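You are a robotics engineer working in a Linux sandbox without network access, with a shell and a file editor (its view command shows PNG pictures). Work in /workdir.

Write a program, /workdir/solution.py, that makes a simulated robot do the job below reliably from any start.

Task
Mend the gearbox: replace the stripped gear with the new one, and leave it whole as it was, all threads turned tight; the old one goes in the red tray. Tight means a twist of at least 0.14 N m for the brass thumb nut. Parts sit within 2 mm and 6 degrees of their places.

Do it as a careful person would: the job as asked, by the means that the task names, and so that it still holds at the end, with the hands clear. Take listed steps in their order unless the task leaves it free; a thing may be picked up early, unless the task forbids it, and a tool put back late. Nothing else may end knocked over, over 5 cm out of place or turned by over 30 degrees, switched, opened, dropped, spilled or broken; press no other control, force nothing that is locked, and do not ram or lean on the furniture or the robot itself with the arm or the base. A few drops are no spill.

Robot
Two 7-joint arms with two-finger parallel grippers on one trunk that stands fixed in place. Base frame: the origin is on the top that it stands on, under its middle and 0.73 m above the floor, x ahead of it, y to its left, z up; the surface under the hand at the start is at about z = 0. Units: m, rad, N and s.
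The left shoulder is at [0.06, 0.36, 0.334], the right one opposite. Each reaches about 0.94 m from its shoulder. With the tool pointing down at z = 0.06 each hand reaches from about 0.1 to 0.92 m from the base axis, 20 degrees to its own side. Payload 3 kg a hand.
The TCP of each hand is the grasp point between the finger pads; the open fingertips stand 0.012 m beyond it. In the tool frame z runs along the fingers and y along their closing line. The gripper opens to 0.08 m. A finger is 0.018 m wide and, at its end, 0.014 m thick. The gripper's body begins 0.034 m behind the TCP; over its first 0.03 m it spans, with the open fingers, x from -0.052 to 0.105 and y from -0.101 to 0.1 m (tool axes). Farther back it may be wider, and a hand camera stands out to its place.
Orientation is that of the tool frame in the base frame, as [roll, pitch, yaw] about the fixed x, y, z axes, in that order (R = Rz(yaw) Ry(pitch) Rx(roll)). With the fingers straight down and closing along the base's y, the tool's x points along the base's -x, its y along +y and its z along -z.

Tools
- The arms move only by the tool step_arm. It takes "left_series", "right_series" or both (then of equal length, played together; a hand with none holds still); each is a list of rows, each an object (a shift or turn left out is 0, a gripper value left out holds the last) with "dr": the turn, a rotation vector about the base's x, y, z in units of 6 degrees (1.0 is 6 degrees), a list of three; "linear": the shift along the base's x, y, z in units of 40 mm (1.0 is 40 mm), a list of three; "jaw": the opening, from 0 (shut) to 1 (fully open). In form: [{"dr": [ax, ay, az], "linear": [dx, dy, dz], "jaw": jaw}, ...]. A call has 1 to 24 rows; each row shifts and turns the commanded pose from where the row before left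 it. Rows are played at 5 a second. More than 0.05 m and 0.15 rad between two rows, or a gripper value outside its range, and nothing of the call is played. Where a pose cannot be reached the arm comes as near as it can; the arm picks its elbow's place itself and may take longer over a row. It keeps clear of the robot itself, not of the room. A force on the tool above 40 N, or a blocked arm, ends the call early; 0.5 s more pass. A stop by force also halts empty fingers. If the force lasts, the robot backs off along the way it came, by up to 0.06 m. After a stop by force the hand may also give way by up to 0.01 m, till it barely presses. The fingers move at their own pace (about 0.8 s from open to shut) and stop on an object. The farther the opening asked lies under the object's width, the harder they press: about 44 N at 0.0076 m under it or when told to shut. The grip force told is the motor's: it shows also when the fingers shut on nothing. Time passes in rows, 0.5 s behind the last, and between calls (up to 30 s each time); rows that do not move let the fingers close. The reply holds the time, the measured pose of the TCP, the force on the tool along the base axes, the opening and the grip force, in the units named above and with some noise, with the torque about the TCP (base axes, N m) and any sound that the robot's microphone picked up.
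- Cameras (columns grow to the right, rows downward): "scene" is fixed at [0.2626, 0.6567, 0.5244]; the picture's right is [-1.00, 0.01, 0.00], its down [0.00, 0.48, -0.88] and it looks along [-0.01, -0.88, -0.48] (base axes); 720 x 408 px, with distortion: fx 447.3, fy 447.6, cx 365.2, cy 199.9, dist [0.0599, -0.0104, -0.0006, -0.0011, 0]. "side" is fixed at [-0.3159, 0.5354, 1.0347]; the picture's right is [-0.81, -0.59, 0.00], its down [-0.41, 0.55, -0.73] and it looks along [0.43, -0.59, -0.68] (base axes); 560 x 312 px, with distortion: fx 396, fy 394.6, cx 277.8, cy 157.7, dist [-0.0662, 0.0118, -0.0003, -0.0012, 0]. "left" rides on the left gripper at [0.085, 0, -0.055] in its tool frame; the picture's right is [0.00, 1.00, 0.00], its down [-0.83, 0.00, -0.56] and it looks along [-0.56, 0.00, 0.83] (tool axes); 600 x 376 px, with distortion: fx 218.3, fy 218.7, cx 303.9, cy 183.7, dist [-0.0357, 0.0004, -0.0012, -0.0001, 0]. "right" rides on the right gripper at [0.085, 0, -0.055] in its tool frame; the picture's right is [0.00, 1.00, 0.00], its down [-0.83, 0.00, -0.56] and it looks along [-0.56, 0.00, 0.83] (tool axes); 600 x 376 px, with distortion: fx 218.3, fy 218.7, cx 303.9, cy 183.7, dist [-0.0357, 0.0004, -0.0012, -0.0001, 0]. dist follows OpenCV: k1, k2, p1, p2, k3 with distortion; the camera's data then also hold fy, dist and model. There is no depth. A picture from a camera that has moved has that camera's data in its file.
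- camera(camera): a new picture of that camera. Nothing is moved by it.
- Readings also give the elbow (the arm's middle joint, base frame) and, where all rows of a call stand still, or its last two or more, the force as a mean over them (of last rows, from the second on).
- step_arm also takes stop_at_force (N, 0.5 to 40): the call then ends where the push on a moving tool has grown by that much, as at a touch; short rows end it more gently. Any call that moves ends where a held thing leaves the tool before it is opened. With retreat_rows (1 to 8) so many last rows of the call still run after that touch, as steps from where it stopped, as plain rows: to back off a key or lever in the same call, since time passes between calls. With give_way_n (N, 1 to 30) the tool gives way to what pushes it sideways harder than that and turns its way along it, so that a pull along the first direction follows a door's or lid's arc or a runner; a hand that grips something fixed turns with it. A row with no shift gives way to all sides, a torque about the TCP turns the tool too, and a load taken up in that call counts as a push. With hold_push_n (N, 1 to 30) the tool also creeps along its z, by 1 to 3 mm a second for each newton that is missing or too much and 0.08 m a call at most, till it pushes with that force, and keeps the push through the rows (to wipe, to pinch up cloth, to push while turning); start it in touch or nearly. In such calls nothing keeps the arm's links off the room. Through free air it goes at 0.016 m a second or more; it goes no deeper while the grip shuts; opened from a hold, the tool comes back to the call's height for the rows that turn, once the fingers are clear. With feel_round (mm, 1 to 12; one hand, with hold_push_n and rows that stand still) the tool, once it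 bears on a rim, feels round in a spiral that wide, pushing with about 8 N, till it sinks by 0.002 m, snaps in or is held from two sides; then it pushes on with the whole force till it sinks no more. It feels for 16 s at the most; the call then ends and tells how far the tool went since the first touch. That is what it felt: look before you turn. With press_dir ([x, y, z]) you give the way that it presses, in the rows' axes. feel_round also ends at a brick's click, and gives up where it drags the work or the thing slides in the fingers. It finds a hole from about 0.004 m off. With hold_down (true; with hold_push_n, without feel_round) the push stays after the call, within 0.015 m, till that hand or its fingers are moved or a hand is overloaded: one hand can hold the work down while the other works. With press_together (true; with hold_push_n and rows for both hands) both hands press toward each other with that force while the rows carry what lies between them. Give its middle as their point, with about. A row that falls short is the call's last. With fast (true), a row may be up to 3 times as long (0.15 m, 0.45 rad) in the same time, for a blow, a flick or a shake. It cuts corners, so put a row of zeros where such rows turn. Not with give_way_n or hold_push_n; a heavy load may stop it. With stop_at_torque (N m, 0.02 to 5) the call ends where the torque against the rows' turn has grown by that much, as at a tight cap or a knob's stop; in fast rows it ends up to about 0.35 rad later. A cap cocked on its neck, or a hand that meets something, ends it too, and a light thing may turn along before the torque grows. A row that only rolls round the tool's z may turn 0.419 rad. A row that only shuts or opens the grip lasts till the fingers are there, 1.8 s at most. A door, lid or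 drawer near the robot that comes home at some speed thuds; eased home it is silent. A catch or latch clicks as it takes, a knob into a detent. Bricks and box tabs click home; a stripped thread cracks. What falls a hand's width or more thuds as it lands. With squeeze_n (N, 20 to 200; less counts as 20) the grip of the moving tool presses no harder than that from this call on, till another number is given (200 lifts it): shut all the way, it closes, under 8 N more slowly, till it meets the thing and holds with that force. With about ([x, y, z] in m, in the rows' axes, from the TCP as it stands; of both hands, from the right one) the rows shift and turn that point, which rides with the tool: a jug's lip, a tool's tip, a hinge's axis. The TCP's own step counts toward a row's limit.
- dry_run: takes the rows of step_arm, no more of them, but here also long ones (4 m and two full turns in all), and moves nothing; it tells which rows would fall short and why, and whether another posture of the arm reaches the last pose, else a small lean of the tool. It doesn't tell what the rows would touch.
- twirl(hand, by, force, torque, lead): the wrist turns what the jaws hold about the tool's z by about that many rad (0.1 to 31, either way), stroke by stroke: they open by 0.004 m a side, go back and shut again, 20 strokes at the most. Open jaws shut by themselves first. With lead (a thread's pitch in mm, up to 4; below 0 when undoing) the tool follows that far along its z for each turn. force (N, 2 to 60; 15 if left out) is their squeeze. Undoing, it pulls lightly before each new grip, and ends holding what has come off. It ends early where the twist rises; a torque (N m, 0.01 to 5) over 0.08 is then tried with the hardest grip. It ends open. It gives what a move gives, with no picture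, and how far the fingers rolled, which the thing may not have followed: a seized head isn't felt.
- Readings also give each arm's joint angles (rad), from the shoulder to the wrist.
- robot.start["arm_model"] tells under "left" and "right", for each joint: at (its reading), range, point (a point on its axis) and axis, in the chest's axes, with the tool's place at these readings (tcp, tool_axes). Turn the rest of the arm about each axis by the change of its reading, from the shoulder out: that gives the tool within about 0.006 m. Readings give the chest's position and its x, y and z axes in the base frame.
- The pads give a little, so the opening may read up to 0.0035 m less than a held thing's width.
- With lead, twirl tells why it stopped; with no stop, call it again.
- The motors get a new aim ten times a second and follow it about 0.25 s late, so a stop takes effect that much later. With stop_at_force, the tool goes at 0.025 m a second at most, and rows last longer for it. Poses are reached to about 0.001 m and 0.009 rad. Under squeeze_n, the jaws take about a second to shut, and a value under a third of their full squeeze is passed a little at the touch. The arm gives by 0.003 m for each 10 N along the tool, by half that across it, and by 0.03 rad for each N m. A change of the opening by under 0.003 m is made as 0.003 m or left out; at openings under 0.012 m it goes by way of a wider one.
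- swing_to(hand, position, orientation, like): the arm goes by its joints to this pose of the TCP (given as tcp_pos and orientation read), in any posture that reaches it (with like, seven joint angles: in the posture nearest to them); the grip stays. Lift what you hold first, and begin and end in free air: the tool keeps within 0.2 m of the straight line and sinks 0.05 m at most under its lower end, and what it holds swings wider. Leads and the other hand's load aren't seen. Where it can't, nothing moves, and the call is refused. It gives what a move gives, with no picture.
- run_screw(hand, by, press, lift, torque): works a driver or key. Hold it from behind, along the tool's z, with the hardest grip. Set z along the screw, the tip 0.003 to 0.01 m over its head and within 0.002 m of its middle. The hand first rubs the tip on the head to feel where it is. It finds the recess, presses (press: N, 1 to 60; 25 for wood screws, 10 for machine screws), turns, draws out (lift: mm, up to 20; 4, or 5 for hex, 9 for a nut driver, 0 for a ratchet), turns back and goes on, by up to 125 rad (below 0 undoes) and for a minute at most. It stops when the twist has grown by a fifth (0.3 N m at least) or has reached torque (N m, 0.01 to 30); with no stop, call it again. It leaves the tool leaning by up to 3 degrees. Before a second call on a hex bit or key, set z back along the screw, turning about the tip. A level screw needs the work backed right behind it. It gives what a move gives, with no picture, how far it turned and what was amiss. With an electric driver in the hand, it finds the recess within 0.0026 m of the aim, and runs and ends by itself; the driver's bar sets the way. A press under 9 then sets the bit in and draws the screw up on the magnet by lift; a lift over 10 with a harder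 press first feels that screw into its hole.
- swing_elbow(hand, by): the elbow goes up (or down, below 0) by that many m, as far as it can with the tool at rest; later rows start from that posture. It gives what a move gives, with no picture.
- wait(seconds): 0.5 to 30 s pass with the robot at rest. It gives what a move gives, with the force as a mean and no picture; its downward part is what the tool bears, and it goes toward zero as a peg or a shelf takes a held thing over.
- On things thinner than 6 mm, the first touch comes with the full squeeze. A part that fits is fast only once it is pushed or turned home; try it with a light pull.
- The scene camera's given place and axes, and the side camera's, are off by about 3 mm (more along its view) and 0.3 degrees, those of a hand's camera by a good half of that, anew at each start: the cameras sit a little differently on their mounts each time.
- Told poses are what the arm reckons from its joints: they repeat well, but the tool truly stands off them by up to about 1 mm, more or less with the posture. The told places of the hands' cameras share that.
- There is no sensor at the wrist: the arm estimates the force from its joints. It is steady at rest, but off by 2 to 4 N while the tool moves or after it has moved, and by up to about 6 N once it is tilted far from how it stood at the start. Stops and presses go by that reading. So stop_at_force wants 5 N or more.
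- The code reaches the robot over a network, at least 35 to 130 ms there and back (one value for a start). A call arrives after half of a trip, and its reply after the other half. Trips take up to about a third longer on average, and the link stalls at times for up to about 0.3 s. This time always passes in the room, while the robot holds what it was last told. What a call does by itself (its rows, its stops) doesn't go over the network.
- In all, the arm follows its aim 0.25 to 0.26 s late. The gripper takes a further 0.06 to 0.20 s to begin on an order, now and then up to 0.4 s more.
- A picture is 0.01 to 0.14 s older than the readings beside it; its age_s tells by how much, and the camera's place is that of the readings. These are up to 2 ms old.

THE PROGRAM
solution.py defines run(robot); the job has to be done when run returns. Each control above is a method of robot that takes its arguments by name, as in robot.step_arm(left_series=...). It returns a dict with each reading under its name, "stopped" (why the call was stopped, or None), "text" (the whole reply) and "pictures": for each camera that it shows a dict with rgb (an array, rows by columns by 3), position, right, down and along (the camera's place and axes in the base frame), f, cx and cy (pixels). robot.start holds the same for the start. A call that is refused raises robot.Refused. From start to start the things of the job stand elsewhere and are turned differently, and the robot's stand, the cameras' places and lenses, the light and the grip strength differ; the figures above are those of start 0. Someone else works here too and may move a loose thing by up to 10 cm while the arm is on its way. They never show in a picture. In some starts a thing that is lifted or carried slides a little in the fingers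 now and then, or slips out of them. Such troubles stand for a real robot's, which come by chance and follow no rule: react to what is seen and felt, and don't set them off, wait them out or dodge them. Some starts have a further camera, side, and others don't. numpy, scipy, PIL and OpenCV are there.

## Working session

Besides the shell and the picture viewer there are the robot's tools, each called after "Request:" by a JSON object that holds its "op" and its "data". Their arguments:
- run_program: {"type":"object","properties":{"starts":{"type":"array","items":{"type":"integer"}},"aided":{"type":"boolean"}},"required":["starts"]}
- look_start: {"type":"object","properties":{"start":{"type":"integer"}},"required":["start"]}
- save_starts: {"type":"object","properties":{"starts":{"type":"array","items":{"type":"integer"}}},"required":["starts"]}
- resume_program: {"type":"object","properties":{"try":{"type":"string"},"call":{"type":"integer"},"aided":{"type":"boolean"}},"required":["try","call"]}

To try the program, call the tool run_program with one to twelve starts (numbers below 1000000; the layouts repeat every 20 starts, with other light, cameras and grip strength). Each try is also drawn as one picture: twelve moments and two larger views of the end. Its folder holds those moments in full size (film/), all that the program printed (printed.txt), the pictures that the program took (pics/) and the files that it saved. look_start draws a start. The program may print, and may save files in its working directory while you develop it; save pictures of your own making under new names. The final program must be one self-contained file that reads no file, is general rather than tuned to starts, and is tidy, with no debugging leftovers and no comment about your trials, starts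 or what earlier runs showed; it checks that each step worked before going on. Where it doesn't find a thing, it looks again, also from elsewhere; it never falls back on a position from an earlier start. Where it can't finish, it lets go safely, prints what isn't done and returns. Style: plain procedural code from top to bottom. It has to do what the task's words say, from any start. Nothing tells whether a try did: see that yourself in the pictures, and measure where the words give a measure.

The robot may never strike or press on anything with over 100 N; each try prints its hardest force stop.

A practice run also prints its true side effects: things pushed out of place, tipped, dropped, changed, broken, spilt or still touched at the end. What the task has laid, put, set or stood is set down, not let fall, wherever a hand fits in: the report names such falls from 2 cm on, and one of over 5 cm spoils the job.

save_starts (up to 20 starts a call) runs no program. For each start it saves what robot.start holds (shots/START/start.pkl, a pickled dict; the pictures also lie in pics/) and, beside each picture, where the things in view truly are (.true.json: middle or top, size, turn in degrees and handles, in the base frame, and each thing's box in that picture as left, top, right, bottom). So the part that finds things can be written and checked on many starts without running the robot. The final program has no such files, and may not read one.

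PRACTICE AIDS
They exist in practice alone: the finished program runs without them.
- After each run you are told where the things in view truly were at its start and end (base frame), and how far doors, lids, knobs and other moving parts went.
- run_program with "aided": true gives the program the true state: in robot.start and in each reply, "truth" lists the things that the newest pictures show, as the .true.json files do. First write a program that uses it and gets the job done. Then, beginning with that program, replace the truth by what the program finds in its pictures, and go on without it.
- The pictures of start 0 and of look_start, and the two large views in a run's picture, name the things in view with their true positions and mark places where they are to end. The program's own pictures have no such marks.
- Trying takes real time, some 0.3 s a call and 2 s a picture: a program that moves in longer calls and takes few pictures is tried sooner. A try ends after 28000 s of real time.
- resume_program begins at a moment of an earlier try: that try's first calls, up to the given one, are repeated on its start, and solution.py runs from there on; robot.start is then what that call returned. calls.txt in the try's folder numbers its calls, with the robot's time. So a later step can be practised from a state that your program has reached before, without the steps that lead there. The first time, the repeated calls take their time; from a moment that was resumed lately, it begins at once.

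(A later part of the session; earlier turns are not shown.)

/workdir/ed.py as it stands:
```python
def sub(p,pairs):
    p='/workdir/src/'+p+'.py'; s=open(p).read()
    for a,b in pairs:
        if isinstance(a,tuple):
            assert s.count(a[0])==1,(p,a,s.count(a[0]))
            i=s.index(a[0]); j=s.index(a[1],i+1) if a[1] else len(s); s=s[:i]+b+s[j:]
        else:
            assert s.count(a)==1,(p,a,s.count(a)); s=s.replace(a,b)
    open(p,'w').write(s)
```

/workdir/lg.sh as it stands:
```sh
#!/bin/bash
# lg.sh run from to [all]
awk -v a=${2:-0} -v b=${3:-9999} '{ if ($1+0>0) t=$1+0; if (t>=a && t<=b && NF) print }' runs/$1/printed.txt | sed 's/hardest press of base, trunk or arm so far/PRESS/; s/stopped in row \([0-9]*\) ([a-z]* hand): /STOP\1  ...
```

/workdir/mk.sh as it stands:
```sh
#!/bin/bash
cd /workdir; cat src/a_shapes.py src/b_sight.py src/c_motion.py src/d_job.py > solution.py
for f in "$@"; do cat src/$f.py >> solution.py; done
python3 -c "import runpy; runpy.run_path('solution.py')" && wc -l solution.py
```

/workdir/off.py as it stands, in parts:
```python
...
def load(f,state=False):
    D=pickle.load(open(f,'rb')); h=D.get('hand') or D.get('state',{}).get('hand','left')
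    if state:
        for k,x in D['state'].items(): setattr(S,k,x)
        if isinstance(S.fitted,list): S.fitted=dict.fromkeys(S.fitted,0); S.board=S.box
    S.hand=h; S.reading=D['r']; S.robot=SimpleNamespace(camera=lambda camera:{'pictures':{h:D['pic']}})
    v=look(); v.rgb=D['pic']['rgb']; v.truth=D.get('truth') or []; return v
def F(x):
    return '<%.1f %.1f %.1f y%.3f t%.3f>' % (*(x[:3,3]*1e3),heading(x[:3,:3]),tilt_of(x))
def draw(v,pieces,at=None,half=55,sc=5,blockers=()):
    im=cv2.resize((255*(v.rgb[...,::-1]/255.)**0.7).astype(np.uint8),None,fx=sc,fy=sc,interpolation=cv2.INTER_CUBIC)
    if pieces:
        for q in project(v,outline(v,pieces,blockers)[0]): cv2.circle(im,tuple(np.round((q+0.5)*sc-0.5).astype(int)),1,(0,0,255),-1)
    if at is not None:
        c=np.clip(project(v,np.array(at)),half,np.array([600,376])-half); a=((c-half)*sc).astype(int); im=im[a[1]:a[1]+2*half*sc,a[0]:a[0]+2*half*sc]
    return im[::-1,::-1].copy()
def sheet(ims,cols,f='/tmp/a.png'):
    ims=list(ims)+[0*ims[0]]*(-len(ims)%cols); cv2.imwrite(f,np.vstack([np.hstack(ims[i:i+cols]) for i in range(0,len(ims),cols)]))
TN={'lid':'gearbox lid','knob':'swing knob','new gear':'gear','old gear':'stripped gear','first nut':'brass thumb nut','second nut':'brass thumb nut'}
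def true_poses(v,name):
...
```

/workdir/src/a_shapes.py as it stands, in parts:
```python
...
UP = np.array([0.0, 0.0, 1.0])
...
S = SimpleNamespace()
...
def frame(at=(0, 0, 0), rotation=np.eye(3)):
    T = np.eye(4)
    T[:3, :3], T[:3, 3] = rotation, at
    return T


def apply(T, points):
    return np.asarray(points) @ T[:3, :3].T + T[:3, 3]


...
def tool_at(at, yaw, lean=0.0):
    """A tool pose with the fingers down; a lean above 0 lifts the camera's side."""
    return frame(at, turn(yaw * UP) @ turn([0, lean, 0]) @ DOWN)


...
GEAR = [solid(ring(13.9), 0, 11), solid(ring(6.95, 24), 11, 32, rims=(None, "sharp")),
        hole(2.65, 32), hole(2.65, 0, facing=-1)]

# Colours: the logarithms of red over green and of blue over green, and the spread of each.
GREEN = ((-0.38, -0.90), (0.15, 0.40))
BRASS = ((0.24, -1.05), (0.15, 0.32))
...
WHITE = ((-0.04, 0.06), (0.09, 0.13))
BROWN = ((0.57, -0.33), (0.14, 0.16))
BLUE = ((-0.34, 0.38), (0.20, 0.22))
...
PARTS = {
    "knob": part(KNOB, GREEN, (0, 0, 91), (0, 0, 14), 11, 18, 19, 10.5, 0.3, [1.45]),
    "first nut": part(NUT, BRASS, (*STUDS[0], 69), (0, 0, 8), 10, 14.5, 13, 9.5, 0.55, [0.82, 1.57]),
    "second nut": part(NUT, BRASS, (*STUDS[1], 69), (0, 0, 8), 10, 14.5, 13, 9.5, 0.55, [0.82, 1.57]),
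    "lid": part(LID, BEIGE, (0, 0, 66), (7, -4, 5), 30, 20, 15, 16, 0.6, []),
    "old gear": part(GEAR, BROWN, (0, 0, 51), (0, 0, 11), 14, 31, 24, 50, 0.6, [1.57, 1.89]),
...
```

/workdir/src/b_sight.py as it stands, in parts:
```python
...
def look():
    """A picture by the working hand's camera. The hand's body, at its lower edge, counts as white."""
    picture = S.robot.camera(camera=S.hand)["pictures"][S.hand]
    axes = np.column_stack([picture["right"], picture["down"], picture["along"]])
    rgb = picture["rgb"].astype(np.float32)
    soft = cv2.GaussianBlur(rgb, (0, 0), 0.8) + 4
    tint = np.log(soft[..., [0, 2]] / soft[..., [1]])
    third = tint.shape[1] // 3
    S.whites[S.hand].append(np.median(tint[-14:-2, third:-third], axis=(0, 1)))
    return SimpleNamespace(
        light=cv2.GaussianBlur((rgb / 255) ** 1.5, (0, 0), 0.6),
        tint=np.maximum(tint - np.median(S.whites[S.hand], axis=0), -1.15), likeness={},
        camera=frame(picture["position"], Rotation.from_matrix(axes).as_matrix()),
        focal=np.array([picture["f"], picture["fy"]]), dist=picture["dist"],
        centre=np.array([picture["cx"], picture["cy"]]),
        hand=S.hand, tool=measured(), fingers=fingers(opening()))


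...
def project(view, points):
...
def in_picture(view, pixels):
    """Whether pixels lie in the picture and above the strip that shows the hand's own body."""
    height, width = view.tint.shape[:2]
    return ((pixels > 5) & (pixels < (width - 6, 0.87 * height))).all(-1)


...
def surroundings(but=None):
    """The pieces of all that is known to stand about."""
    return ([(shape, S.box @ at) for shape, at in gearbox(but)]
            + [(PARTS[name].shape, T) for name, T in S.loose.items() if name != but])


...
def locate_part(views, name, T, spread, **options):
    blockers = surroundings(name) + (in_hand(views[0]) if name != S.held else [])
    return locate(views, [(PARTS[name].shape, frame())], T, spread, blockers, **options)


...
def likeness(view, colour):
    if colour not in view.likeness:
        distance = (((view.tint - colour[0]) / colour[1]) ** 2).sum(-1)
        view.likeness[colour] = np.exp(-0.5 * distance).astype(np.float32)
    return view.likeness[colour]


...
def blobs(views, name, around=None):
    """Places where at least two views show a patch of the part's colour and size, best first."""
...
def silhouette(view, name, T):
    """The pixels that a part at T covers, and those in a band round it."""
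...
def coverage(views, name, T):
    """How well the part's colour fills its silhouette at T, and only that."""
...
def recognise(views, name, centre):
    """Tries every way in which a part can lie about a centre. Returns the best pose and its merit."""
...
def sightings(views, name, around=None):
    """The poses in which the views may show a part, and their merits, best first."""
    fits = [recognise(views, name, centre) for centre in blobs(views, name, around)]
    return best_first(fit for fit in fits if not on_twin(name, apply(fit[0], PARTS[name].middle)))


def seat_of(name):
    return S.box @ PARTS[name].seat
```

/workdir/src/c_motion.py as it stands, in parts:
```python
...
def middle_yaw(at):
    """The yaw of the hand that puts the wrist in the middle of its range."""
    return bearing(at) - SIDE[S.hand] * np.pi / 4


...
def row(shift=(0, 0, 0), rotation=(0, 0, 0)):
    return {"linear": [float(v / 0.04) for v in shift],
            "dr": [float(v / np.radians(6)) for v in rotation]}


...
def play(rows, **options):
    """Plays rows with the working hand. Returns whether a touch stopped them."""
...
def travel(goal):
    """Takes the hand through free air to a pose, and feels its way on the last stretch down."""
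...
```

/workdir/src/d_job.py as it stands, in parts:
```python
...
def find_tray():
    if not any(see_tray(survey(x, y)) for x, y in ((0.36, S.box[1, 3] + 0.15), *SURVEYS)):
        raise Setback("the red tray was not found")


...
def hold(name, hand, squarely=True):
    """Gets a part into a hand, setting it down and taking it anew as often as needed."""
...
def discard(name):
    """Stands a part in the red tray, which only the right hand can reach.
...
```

```bash
cd /workdir && cat > /tmp/h4.py <<'EOF'
exec(open('/workdir/off.py').read())
ims=[]; name='old gear'
for a,b in ((9,10),(19,20),(29,30)):
    vs=[load('/workdir/runs/045_start318/v%03d.pkl'%n,True) for n in (a,b)]
    seat=seat_of(name); T,m=recognise(vs,name,apply(seat,PARTS[name].middle))
    T2,q=locate_part(vs,name,seat,[0.003]*3+[0.06,0.06,0.1],reaches=(5,4,3,3,2,2))
    print(F(T),round(m,2),'| seat',F(T2),'q',round(q,2),'cov',round(coverage(vs,name,T2),2))
    for v in vs:
        mask,band=silhouette(v,name,T2); print('   tint',np.percentile(v.tint[mask>0],[25,50,75],axis=0).round(2).tolist(),'like',np.median(likeness(v,BROWN)[mask>0]).round(2),np.median(likeness(v,BROWN)[band>0]).round(2))
        if a==9:
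            ims.append(draw(v,[],at=apply(seat,0.015*UP),half=45,sc=4)); ims.append(draw(v,[(GEAR,T2)],at=apply(seat,0.015*UP),half=45,sc=4,blockers=surroundings(name)))
sheet(ims,4)
EOF
python3 /tmp/h4.py; ./lg.sh 046_start318 0 9999 | grep -v " fit \|blobs\|swing\|play\|still_there.*True\|sink\|tighten" | cut -c1-165 | head -70
```

```text
<252.2 -53.2 50.8 y0.001 t0.013> 1.1 | seat <251.7 -53.0 50.8 y-0.010 t0.027> q 0.72 cov 0.23
   tint [[0.2, -0.47], [0.29, -0.4], [0.33, -0.32]] like 0.1 0.0
   tint [[0.19, -0.36], [0.24, -0.26], [0.3, -0.21]] like 0.05 0.0
<252.0 -52.7 50.7 y-0.012 t0.024> 1.04 | seat <252.0 -52.7 50.7 y-0.012 t0.024> q 0.71 cov 0.24
   tint [[0.2, -0.47], [0.3, -0.39], [0.34, -0.31]] like 0.11 0.0
   tint [[0.19, -0.36], [0.24, -0.25], [0.3, -0.2]] like 0.05 0.0
<253.0 -52.5 50.8 y0.006 t0.015> 1.09 | seat <253.0 -52.5 50.8 y0.006 t0.015> q 0.74 cov 0.25
   tint [[0.2, -0.49], [0.3, -0.41], [0.35, -0.31]] like 0.12 0.0
   tint [[0.19, -0.37], [0.25, -0.26], [0.31, -0.21]] like 0.06 0.0
 591.7 ===== put_on first nut
 591.7 search first nut
 591.7 . inspect first nut [243.0, -190.0, 20.0]
 598.7 .. look 1 <243.0 -190.1 85.5 y-1.235 t0.001v> w 79.6 
 604.0 .. look 2 <243.0 -190.0 85.5 y0.365 t0.000v> w 79.6 
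 604.0 .. recognise first nut [272.0, -124.0, 24.0] -> (<279.7 -126.1 26.2 y-3.135 t0.462v> 1.445)
 604.0 .. recognise first nut [292.0, -120.0, 8.0] -> (<279.7 -126.2 26.3 y-3.138 t0.463v> 1.441)
 604.0 . inspect -> True cpu 6.0
 604.0 pick first nut left
 611.0 . choose_grasp first nut left -> <279.7 -128.3 29.7 y-1.567 t0.550v> 
 619.3 . look 3 <279.5 -128.7 90.0 y-1.565 t0.548v> w 37.4 lid[262, -65, 77] y-90.0 t0 nut[280, -123, 20] y36.0 t154
 623.3 . look 4 <279.0 -129.0 29.3 y-1.574 t0.548v> w 37.4 nut[280, -123, 20] y36.0 t154
 625.8 look 5 <278.9 -128.4 49.8 y-1.574 t0.548v> w 20.7 held first nut <278.9 -125.8 46.7 y3.140 t0.462v> lid[262, -65, 77] y-90.0 t0 nut[279, -122, 41] y37.0 t155
 625.8 held_squarely #5 -> False 
 625.8 set_down
 625.8 . choose_spot -> <250.7 -233.2 29.0 y-0.106 t0.800v> cpu 12.8
 645.8 . look 6 <250.1 -232.9 99.1 y-0.107 t0.801v> w 20.7 held first nut <247.0 -232.9 96.6 y-1.676 t0.684v> nut[242, -232, 92] y117.0 t140
 645.8 . held_squarely #6 -> False 
 645.8 . stand <250.7 -233.2 28.8 y-0.106 t0.800v>
 653.8 .. search first nut
 653.8 ... inspect first nut [247.4, -232.5, 26.6]
 662.7 .... look 7 <247.5 -232.7 84.6 y-1.250 t0.002v> w 79.6 nut[234, -232, 16] y128.0 t180
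 668.0 .... look 8 <248.3 -232.6 85.3 y0.349 t0.003v> w 79.6 nut[234, -232, 16] y128.0 t180
 668.0 .... recognise first nut [236.0, -232.0, 16.0] -> (<233.9 -232.2 23.0 y3.135 t0.005v> 1.661)
 668.0 ... inspect -> True cpu 2.4
 668.0 pick first nut left
 671.6 . choose_grasp first nut left -> <235.6 -230.9 29.1 y-2.463 t0.450v> 
 682.0 . look 9 <235.3 -230.2 89.2 y-2.464 t0.447v> w 38.2 nut[234, -232, 16] y128.0 t180
 686.0 . look 10 <236.3 -231.1 29.5 y-2.464 t0.447v> w 38.2 nut[234, -232, 16] y128.0 t180 knob[188, -188, 22] y176.0 t0
 688.3 look 11 <235.8 -230.3 48.5 y-2.464 t0.447v> w 20.7 held first nut <233.7 -232.0 42.4 y3.135 t0.005v> nut[234, -232, 36] y128.0 t180 knob[188, -188, 22] y176.0
 688.3 held_squarely #11 -> False 
 688.3 set_down
 702.7 . choose_spot -> <252.3 -219.1 28.1 y-0.098 t0.800v> cpu 9.8
 711.9 . look 12 <252.1 -219.6 99.4 y-0.100 t0.801v> w 20.7 held first nut <247.3 -218.7 94.8 y-0.782 t1.255v> nut[241, -218, 93] y-96.0 t109
 711.9 . held_squarely #12 -> False 
 711.9 . stand <252.3 -219.1 28.1 y-0.098 t0.800v>
Setback: the first nut slipped out of the fingers.
 714.9 search first nut
 714.9 . inspect first nut [252.0, -219.8, 20.0]
 724.0 .. look 13 <251.9 -219.8 85.1 y-1.238 t0.003v> w 79.6 nut[246, -207, 19] y-105.0 t90
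 729.3 .. look 14 <251.8 -220.0 84.9 y0.361 t0.003v> w 79.6 nut[246, -207, 19] y-105.0 t90
 729.3 .. recognise first nut [248.0, -208.0, 16.0] -> (<252.9 -208.8 19.6 y2.905 t1.567> 1.559)
 729.3 . inspect -> True cpu 2.4
 729.3 pick first nut left
 732.9 . choose_grasp first nut left -> <241.7 -206.1 25.4 y2.902 t0.300v> 
 744.0 . look 15 <240.3 -205.3 85.3 y2.900 t0.300v> w 37.4 nut[246, -207, 19] y-105.0 t90
 748.1 . look 16 <241.9 -205.8 25.6 y2.880 t0.300v> w 37.4 nut[246, -207, 19] y-105.0 t90 knob[188, -188, 22] y176.0 t0
 750.4 look 17 <241.5 -206.0 45.4 y2.880 t0.300v> w 19.9 held first nut <252.7 -209.0 39.6 y2.888 t1.567> nut[246, -207, 39] y-105.0 t90 knob[188, -188, 22] y176.0 t
 750.4 held_squarely #17 -> False 
 750.4 set_down
 764.8 . choose_spot -> <250.9 -232.9 26.1 y-3.138 t0.350v> cpu 9.5
 769.3 . look 18 <250.4 -233.2 95.8 y-3.135 t0.347v> w 19.9 held first nut <262.0 -233.5 89.3 y-3.126 t1.529> nut[255, -233, 89] y-83.0 t87
 769.3 . held_squarely #18 -> False 
 769.3 . stand <250.9 -232.9 26.1 y-3.138 t0.350v>
 777.6 .. search first nut
 777.6 ... inspect first nut [262.6, -233.6, 19.6]
 786.8 .... look 19 <262.6 -232.8 85.0 y-1.234 t0.004v> w 80.0 nut[255, -233, 19] y-90.0 t90
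 792.2 .... look 20 <262.6 -233.8 85.8 y0.371 t0.008v> w 80.0 nut[255, -233, 19] y-90.0 t90
 792.2 .... recognise first nut [256.0, -232.0, 16.0] -> (<261.7 -233.5 19.3 y3.129 t1.573> 1.493)
 792.2 ... inspect -> True cpu 2.5
 792.2 pick first nut left
 795.8 . choose_grasp first nut left -> <247.2 -233.5 25.4 y-0.005 t0.300v> 
 802.0 . look 21 <246.9 -234.0 85.9 y-0.008 t0.302v> w 37.8 nut[255, -233, 19] y-90.0 t90
 805.9 . look 22 <246.4 -233.3 24.9 y-0.008 t0.302v> w 37.8 nut[255, -233, 19] y-90.0 t90 knob[188, -188, 22] y176.0 t0
 808.4 look 23 <246.8 -232.9 45.1 y-0.009 t0.300v> w 19.5 held first nut <261.1 -233.0 40.1 y3.126 t1.571> nut[255, -233, 39] y-90.0 t90
 808.4 held_squarely #23 -> False 
 808.4 set_down
 808.4 .. in_reach <279.5 -264.0 26.9 y2.874 t0.750v> -> False 
 808.4 .. in_reach <294.6 -263.3 26.9 y-3.110 t0.750v> -> False 
 808.4 .. in_reach <294.6 -262.7 26.9 y-2.832 t0.750v> -> False 
```

View /tmp/a.png

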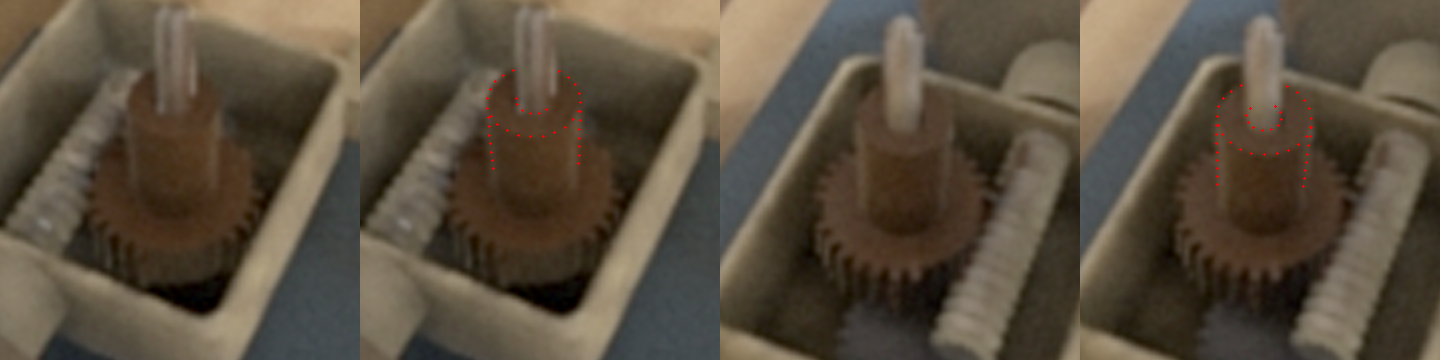

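```bash
cd /workdir && cat > /tmp/h5.py <<'EOF'
exec(open('/workdir/off.py').read())
import collections
G=collections.defaultdict(list); ex=collections.defaultdict(list)
for d in sorted(glob.glob('/workdir/runs/02[4-9]_start*')+glob.glob('/workdir/runs/03[48]_start*')):
    for f in sorted(glob.glob(d+'/v*.pkl'))[17:45]:
        D=pickle.load(open(f,'rb')); tr=[t for t in D.get('truth') or [] if t['name']=='stripped gear' and 'centre' in t]
        if not tr or 'state' not in D or not D['state'].get('whites'): continue
        c=np.array(tr[0]['centre']); 
        if np.linalg.norm(c-D['pic']['position'])>0.25: continue
        try: v=load(f,True)
        except Exception as e: continue
        tilt=tr[0].get('tilt') or 0
        if not in_picture(v,project(v,c)): continue
        where='held' if S.held=='old gear' else 'case' if 0.06<c[2]<0.07 else 'tray' if S.tray is not None and np.linalg.norm(c[:2]-S.tray[:2,3])<0.06 else 'other'
        if where=='case' and 'lid' in S.fitted: continue
        if tilt>15: print('tilted',f[-22:],c,tilt,where); continue
        T=frame(c-0.016*UP); mask,band=silhouette(v,'old gear',T); mask=cv2.erode(mask,np.ones((3,3),np.uint8))
        if not mask.any(): continue
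        lum=np.log(v.rgb.astype(float).mean(-1)+4); white=np.median(lum[-14:-2,200:400]); ref=np.median(lum)
        G[where].append([*np.median(v.tint[mask>0],0),np.median(lum[mask>0])-ref,*np.median(v.tint[band>0],0),np.median(lum[band>0])-ref]); ex[where].append((f,c))
for k,a in G.items():
    print(k,len(a)); print(np.percentile(a,[5,50,95],axis=0))
ims=[]
for k in ex:
    for f,c in ex[k][::max(1,len(ex[k])//6)][:6]:
        v=load(f,True); im=draw(v,[],at=c,half=42,sc=3); cv2.putText(im,k,(5,22),0,0.7,(0,255,255),2); ims.append(im)
sheet(ims,6)
EOF
timeout 560 python3 /tmp/h5.py
```

```text
case 127
[[ 0.13 -0.33 -1.09 -0.02 -0.18 -0.96]
 [ 0.23 -0.27 -0.81  0.01 -0.09 -0.46]
 [ 0.28 -0.11 -0.54  0.04 -0.04 -0.03]]
held 50
[[ 0.24 -0.44 -1.3   0.01 -0.13 -0.83]
 [ 0.32 -0.33 -1.25  0.07 -0.09 -0.6 ]
 [ 0.4  -0.25 -1.14  0.14 -0.05 -0.42]]
tray 25
[[ 0.48 -0.36 -1.    0.85 -0.04 -0.61]
 [ 0.53 -0.34 -0.91  0.92  0.04 -0.4 ]
 [ 0.6  -0.3  -0.82  0.96  0.06 -0.3 ]]
```

View /tmp/a.png

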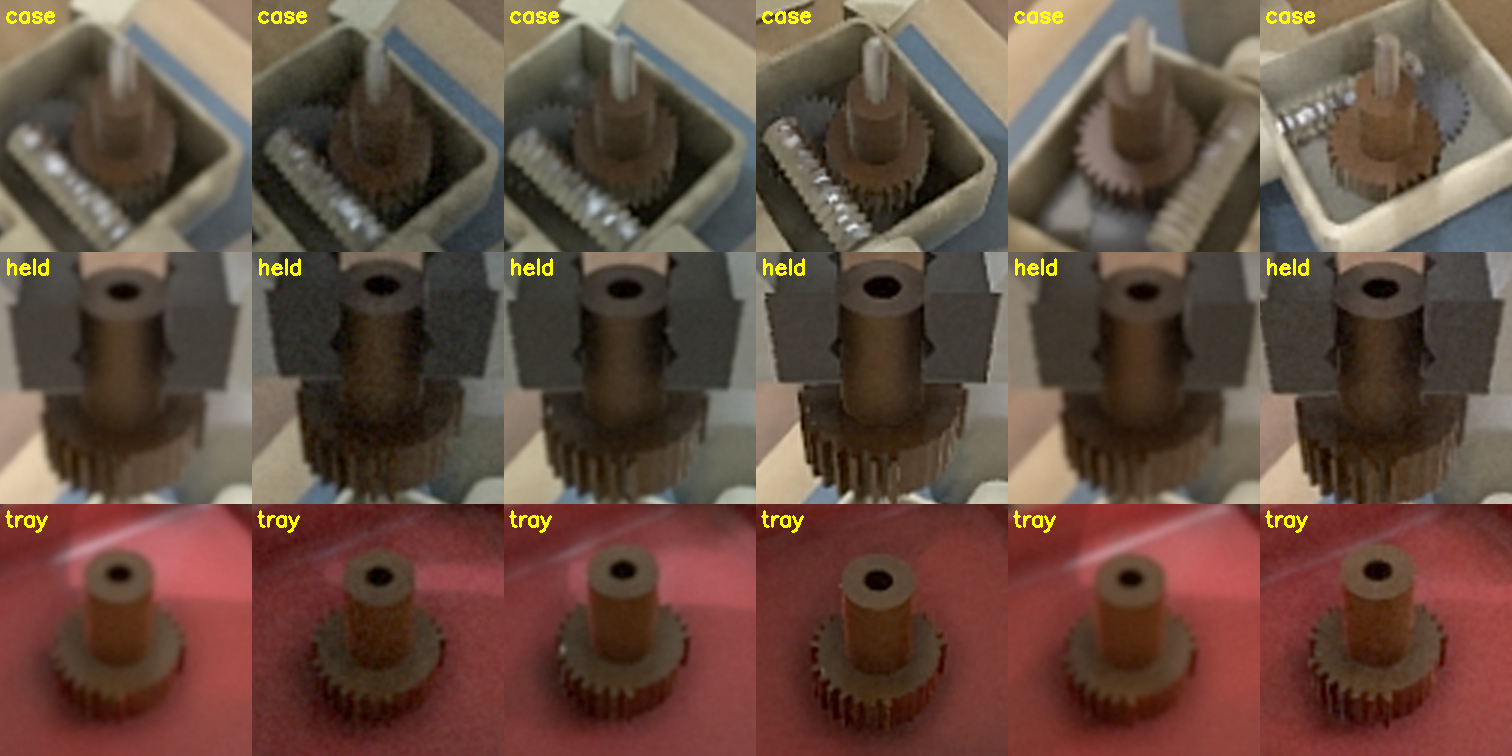

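```bash
cd /workdir && python3 - <<'EOF'
exec(open('/workdir/ed.py').read())
sub('a_shapes',[
('''# Colours: the logarithms of red over green and of blue over green, and the spread of each.
''','''# Colours: the logarithms of red over green and of blue over green, and the spread of each. The old gear
# mirrors what is round it, so a third figure tells how much darker it is than the rest of a picture.
'''),
('BROWN = ((0.57, -0.33), (0.14, 0.16))','BROWN = ((0.42, -0.36, -0.85), (0.20, 0.17, 0.25))'),
])
sub('b_sight',[
('''    return SimpleNamespace(
        light=cv2.GaussianBlur((rgb / 255) ** 1.5, (0, 0), 0.6),
        tint=np.maximum(tint - np.median(S.whites[S.hand], axis=0), -1.15), likeness={},
''','''    tint, shade = tint - np.median(S.whites[S.hand], axis=0), np.log(soft.mean(-1))
    return SimpleNamespace(
        light=cv2.GaussianBlur((rgb / 255) ** 1.5, (0, 0), 0.6), likeness={},
        tint=np.maximum(np.dstack([tint, shade - np.median(shade)]), (-1.15, -1.15, -0.85)),
'''),
('''        distance = (((view.tint - colour[0]) / colour[1]) ** 2).sum(-1)
''','''        distance = (((view.tint[..., :len(colour[0])] - colour[0]) / colour[1]) ** 2).sum(-1)
'''),
('''    fits = [recognise(views, name, centre) for centre in blobs(views, name, around)]
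''','''    centres, on_pin = blobs(views, name, around), apply(seat_of(name), PARTS[name].middle)
    if around is not None and np.linalg.norm((around - on_pin)[:2]) < 0.02:
        centres.append(on_pin)
    fits = [recognise(views, name, centre) for centre in centres]
'''),
])
open('src/x_toss_old.py','w').write('''
# ================================================================ practice-only: drop the old gear on its way
_rng = np.random.default_rng()
_tossed = set()
def toss_old(key):
    name = "old gear"
    if key not in _tossed:
        if S.tray is None: find_tray()
        hold(name, "right", squarely=False)
        _tossed.add(key)
        a, b = S.box[:3, 3] + 0.166 * UP, S.tray[:3, 3] + 0.166 * UP
        at = a + _rng.uniform(0.03, 0.85) * (b - a)
        travel(tool_at(at, middle_yaw(at) + _rng.uniform(-1, 1)))
        S.held = None
        v = np.array([0.001, 0.02])
        play([row([*v, 0]), {**row([*v, 0]), "jaw": 0.6}, row([*v, 0])])
        S.reading = S.robot.wait(seconds=2)
        S.last[name] = np.r_[at[:2] + 2 * v, 0.02]
        print('%6.1f' % S.reading['time_s'], 'TOSSED', name, np.round(S.last[name], 3))
    discard(name)
    print('%6.1f' % S.reading['time_s'], 'RECOVERED', name)
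STEPS = STEPS[:5] + tuple((toss_old, f'#{n}', 'toss') for n in range(4))
def persist(step, *a):
    for _ in range(3 if step is toss_old else 8):
        try:
            step(*a); return True
        except (Setback, S.robot.Refused) as reason:
            print(f"Setback: {reason}.")
    print('GAVE UP', a)
    return False

''')
EOF
python3 /tmp/h4.py | grep seat; ./mk.sh x_toss_old z_debug
```

```text
<251.7 -53.0 50.8 y-0.010 t0.027> 1.49 | seat <251.7 -53.0 50.8 y-0.010 t0.027> q 0.72 cov 0.68
<251.9 -52.7 50.8 y-0.013 t0.025> 1.49 | seat <252.0 -52.7 50.7 y-0.012 t0.024> q 0.71 cov 0.67
<253.0 -52.5 50.8 y0.006 t0.015> 1.51 | seat <253.0 -52.5 50.8 y0.006 t0.015> q 0.74 cov 0.67
1772 solution.py
```

Request:
{"op": "run_program", "data": {"starts": [50,52,60,63], "aided": true}}

```text
start 50: the program ran to its end; ended at 773 s after 363 calls; force stops 0; side effects: gb worn was dropped, not set down; picture: runs/047_start50/film.png
truly, at the start (base frame, m): gear middle [0.262, -0.225, 0.025], turned 142.0 degrees; gearbox lid middle [0.263, -0.064, 0.076], turned -90.0 degrees; brass thumb nut middle [0.309, -0.041, 0.076], turned -90.0 degrees; brass thumb nut middle [0.217, -0.093, 0.076], turned -90.0 degrees; swing knob middle [0.253, -0.053, 0.104], turned -90.0 degrees; scrap top [0.263, 0.202, 0.013], turned -90.0 degrees; gearbox leaflet middle [0.494, -0.054, 0.133], turned -95.0 degrees; yellow t-shirt middle [0.479, -0.453, 0.035], its own corners (two of the hem, then the upper outer ends) [[0.56, -0.457, 0.002], [0.484, -0.476, 0.001], [0.463, -0.355, 0.001], [0.54, -0.526, 0.003]], the middle of its top edge [0.388, -0.4, 0.002], 17% lying open; motor on its stand middle [0.26, 0.001, 0.061], turned -90.0 degrees
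truly, at the end (base frame, m): gear middle [0.263, -0.225, 0.025], turned 142.0 degrees; gearbox lid middle [0.284, -0.321, 0.02], turned -162.0 degrees; brass thumb nut middle [0.203, -0.188, 0.016], turned 0.0 degrees; brass thumb nut middle [0.263, -0.158, 0.016], turned -99.0 degrees; swing knob middle [0.323, -0.188, 0.022], turned -43.0 degrees; stripped gear middle [0.113, 0.05, 0.016], turned -118.0 degrees; scrap top [0.263, 0.202, 0.013], turned -90.0 degrees
(#71 #72) old gear [253.1, -53.3, 50.8] -> ([356.0, -84.0, 32.0]) 
 757.0 ..   recognise old gear [356.0, -84.0, 32.0] -> (<371.5 -67.6 9.6 y-0.001 t0.038> 0.6786)
 757.0 ..   recognise old gear [253.1, -53.3, 61.8] -> (<252.4 -52.7 51.5 y0.008 t0.010> 0.6092)
 757.0 . inspect -> False cpu 5.5
Setback: the old gear was not found.
GAVE UP ('#0',)
Not done: toss; toss; toss; toss.
 757.0  ===== empty_hand
 763.6  ===== w
 763.6  rest
 771.3 . swing True [1.072, -0.106, 0.063, 2.513, 0.01, 0.731, -3.192] -> [0.681, -0.461, 0.031, 2.545, 0.017, 1.056, 0.698]
 773.3 . swing True [0.681, -0.461, 0.031, 2.545, 0.017, 1.056, 0.698] -> [-0.073, -0.337, 0.058, 1.841, 0.019, 1.635, -0.016]

start 52: the program ran to its end; ended at 830 s after 408 calls; force stops 0; side effects: none; picture: runs/047_start52/film.png
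truly, at the start (base frame, m): gear middle [0.26, -0.207, 0.025], turned -97.0 degrees; gearbox lid middle [0.263, 0.036, 0.076], turned -90.0 degrees; brass thumb nut middle [0.309, 0.059, 0.076], turned -90.0 degrees; brass thumb nut middle [0.217, 0.007, 0.076], turned -90.0 degrees; swing knob middle [0.253, 0.047, 0.104], turned -90.0 degrees; scrap top [0.263, 0.302, 0.013], turned -90.0 degrees; gearbox leaflet middle [0.509, 0.014, 0.133], turned -95.0 degrees; yellow t-shirt middle [0.479, -0.353, 0.035], its own corners (two of the hem, then the upper outer ends) [[0.56, -0.357, 0.002], [0.484, -0.376, 0.001], [0.463, -0.255, 0.001], [0.54, -0.426, 0.003]], the middle of its top edge [0.388, -0.3, 0.002], 17% lying open; blue shorts middle [0.502, 0.433, 0.033], its own corners (two of the hem, then the upper outer ends) [[0.554, 0.424, 0.001], [0.549, 0.541, 0.001], [0.441, 0.556, 0.003], [0.414, 0.406, 0.003]], the middle of its top edge [0.485, 0.511, 0.001], 18% lying open
truly, at the end (base frame, m): gear middle [0.26, -0.207, 0.025], turned -97.0 degrees; gearbox lid middle [0.229, -0.112, 0.02], turned -82.0 degrees; brass thumb nut middle [0.308, -0.148, 0.016], turned 115.0 degrees; brass thumb nut middle [0.337, -0.207, 0.016], turned 160.0 degrees; swing knob middle [0.338, -0.087, 0.022], turned -38.0 degrees; stripped gear middle [0.24, 0.157, 0.102], turned -166.0 degrees; scrap top [0.263, 0.302, 0.013], turned -90.0 degrees
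44.0, 144.0, 104.0] -> (<241.3 142.0 132.2 y3.139 t0.016v> 0.8884)
 810.1 ..   recognise old gear [360.0, 56.0, 16.0] -> (<367.7 48.1 20.6 y2.101 t1.565> 0.5726)
 810.1 ..   recognise old gear [251.9, 47.5, 62.0] -> (<251.8 48.6 56.2 y-0.006 t0.029> 0.6449)
 810.1 . inspect -> False cpu 8.5
Setback: the old gear was not found.
GAVE UP ('#0',)
Not done: toss; toss; toss; toss.
 810.1  ===== empty_hand
 819.7  ===== w
 819.7  rest
 827.4 . swing True [1.382, -0.407, -0.394, 2.787, -0.223, 0.742, -3.025] -> [0.674, -0.459, 0.038, 2.543, 0.017, 1.056, 0.698]
 829.5 . swing True [0.674, -0.459, 0.038, 2.543, 0.017, 1.056, 0.698] -> [-0.072, -0.337, 0.056, 1.841, 0.019, 1.635, -0.021]

start 60: the program ran to its end; ended at 750 s after 464 calls; force stops 0; side effects: gb worn was dropped, not set down; picture: runs/047_start60/film.png
truly, at the start (base frame, m): gear middle [0.239, -0.315, 0.025], turned 171.0 degrees; gearbox lid middle [0.263, -0.114, 0.076], turned -90.0 degrees; brass thumb nut middle [0.309, -0.091, 0.076], turned -90.0 degrees; brass thumb nut middle [0.217, -0.143, 0.076], turned -90.0 degrees; swing knob middle [0.253, -0.103, 0.104], turned -90.0 degrees; scrap top [0.263, 0.152, 0.013], turned -90.0 degrees; gearbox leaflet middle [0.476, -0.083, 0.133], turned -90.0 degrees; yellow t-shirt middle [0.479, -0.503, 0.035], its own corners (two of the hem, then the upper outer ends) [[0.56, -0.507, 0.002], [0.484, -0.526, 0.001], [0.463, -0.405, 0.001], [0.54, -0.576, 0.003]], the middle of its top edge [0.388, -0.45, 0.002], 17% lying open; motor on its stand middle [0.26, -0.049, 0.061], turned -90.0 degrees; blue shorts middle [0.502, 0.283, 0.033], its own corners (two of the hem, then the upper outer ends) [[0.554, 0.274,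 0.001], [0.549, 0.391, 0.001], [0.441, 0.406, 0.003], [0.414, 0.256, 0.003]], the middle of its top edge [0.485, 0.361, 0.001], 18% lying open; red tray middle [0.263, 0.152, 0.02], turned -90.0 degrees; repair board middle [0.263, -0.108, 0.005], turned -90.0 degrees
truly, at the end (base frame, m): gear middle [0.24, -0.315, 0.025], turned 171.0 degrees; gearbox lid middle [0.321, -0.266, 0.02], turned -31.0 degrees; brass thumb nut middle [0.292, -0.374, 0.016], turned 115.0 degrees; brass thumb nut middle [0.188, -0.238, 0.016], turned 2.0 degrees; swing knob middle [0.249, -0.226, 0.022], turned 85.0 degrees; stripped gear middle [0.262, 0.082, 0.025], turned -38.0 degrees; scrap top [0.263, 0.152, 0.013], turned -90.0 degrees
352.0, -144.0, 32.0] -> (<358.4 -168.2 26.0 y1.470 t1.216v> 0.7782)
 727.4 ..   recognise old gear [360.0, -112.0, 16.0] -> (<363.6 -89.1 3.6 y-1.306 t1.547> 0.7057)
 727.4 ..   recognise old gear [252.7, -103.2, 61.8] -> (<253.8 -102.6 50.4 y0.003 t0.017> 0.7281)
 727.4 . inspect -> False cpu 10.9
Setback: the old gear was not found.
GAVE UP ('#0',)
Not done: toss; toss; toss; toss.
 727.4  ===== empty_hand
 739.6  ===== w
 739.6  rest
 747.4 . swing True [0.492, 0.024, 0.682, 2.361, -0.014, 0.761, -3.176] -> [0.682, -0.459, 0.03, 2.541, 0.012, 1.059, 0.7]
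 750.2 . swing True [0.682, -0.459, 0.03, 2.541, 0.012, 1.059, 0.7] -> [-0.072, -0.335, 0.058, 1.841, 0.017, 1.634, -0.012]

start 63: the program ran to its end; ended at 1082 s after 522 calls; force stops 0; side effects: gb worn was dropped, not set down; picture: runs/047_start63/film.png
truly, at the start (base frame, m): gear middle [0.261, -0.196, 0.025], turned 121.0 degrees; gearbox lid middle [0.263, -0.064, 0.076], turned -90.0 degrees; brass thumb nut middle [0.309, -0.041, 0.076], turned -90.0 degrees; brass thumb nut middle [0.217, -0.093, 0.076], turned -90.0 degrees; swing knob middle [0.253, -0.053, 0.104], turned -90.0 degrees; scrap top [0.263, 0.202, 0.013], turned -90.0 degrees; gearbox leaflet middle [0.518, -0.013, 0.133], turned -88.0 degrees; yellow t-shirt middle [0.479, -0.453, 0.035], its own corners (two of the hem, then the upper outer ends) [[0.56, -0.457, 0.002], [0.484, -0.476, 0.001], [0.463, -0.355, 0.001], [0.54, -0.526, 0.003]], the middle of its top edge [0.388, -0.4, 0.002], 17% lying open; motor on its stand middle [0.26, 0.001, 0.061], turned -90.0 degrees; blue shorts middle [0.502, 0.333, 0.033], its own corners (two of the hem, then the upper outer ends) [[0.554, 0.324, 0.001], [0.549, 0.441, 0.001], [0.441, 0.456, 0.003], [0.414, 0.306, 0.003]], the middle of its top edge [0.485, 0.411, 0.001], 18% lying open
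truly, at the end (base frame, m): gear middle [0.262, -0.196, 0.025], turned 121.0 degrees; gearbox lid middle [0.287, -0.29, 0.02], turned -99.0 degrees; brass thumb nut middle [0.19, -0.188, 0.016], turned 94.0 degrees; brass thumb nut middle [0.294, -0.368, 0.016], turned 40.0 degrees; swing knob middle [0.339, -0.202, 0.022], turned -28.0 degrees; stripped gear middle [0.263, 0.185, 0.029], turned -115.0 degrees; scrap top [0.264, 0.202, 0.013], turned -90.0 degrees
356.0, -76.0, 32.0] -> (<358.6 -80.5 41.3 y3.140 t0.029v> 0.615)
1062.6 ..   recognise old gear [336.0, -96.0, 80.0] -> (<340.5 -79.6 80.3 y-1.455 t1.242v> 0.4618)
1062.6 ..   recognise old gear [252.8, -52.8, 62.0] -> (<253.1 -52.3 58.1 y0.002 t0.062> 0.4899)
1062.6 . inspect -> False cpu 8.1
Setback: the old gear was not found.
GAVE UP ('#0',)
Not done: toss; toss; toss; toss.
1062.6  ===== empty_hand
1071.9  ===== w
1071.9  rest
1079.6 . swing True [1.22, -0.4, -0.229, 2.798, -0.134, 0.737, -3.091] -> [0.665, -0.461, 0.047, 2.546, 0.023, 1.052, 0.696]
1081.6 . swing True [0.665, -0.461, 0.047, 2.546, 0.023, 1.052, 0.696] -> [-0.073, -0.337, 0.054, 1.841, 0.023, 1.634, -0.021]
```

```bash
cd /workdir; ls; ls bak | tail -10; wc -l src/*.py; cat mk.sh; cat brief.sh; cat lg.sh
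```

```text
bak
brief.sh
crop.py
dev
ed.py
fk.py
lg.sh
mk.sh
mkres.py
mont.py
off.py
pics
res.py
runs
shots
sm.py
solution.py
src
start0
tab.py
tg.py
solution_032.py
solution_036.py
src_022
src_025
src_028
src_031
src_034
src_036
  213 src/a_shapes.py
  370 src/b_sight.py
  298 src/c_motion.py
  774 src/d_job.py
   31 src/x_toss_old.py
   33 src/y_toss.py
   86 src/z_debug.py
 1805 total
#!/bin/bash
cd /workdir; cat src/a_shapes.py src/b_sight.py src/c_motion.py src/d_job.py > solution.py
for f in "$@"; do cat src/$f.py >> solution.py; done
python3 -c "import runpy; runpy.run_path('solution.py')" && wc -l solution.py
#!/bin/bash
W=220 ./lg.sh $1 $2 $3 | grep -v "fit \|blobs\|inspect\|STOP\|set_down\|stand <\|still_there.*True\|=====\|sink\|work_in\| rest" | cut -c1-170
#!/bin/bash
# lg.sh run from to [all]
awk -v a=${2:-0} -v b=${3:-9999} '{ if ($1+0>0) t=$1+0; if (t>=a && t<=b && NF) print }' runs/$1/printed.txt | sed 's/hardest press of base, trunk or arm so far/PRESS/; s/stopped in row \([0-9]*\) ([a-z]* hand): /STOP\1 /; s/the force on the tool changed by as much.*/force/; s/  */ /g' | { if [ -n "$4" ]; then cat; else grep -v -E ' play [0-9]+ <.*[0-9]$| play .*PRESS: [0-9]+ N$|in_reach.*True'; fi; } | cut -c1-${W:-200}
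```

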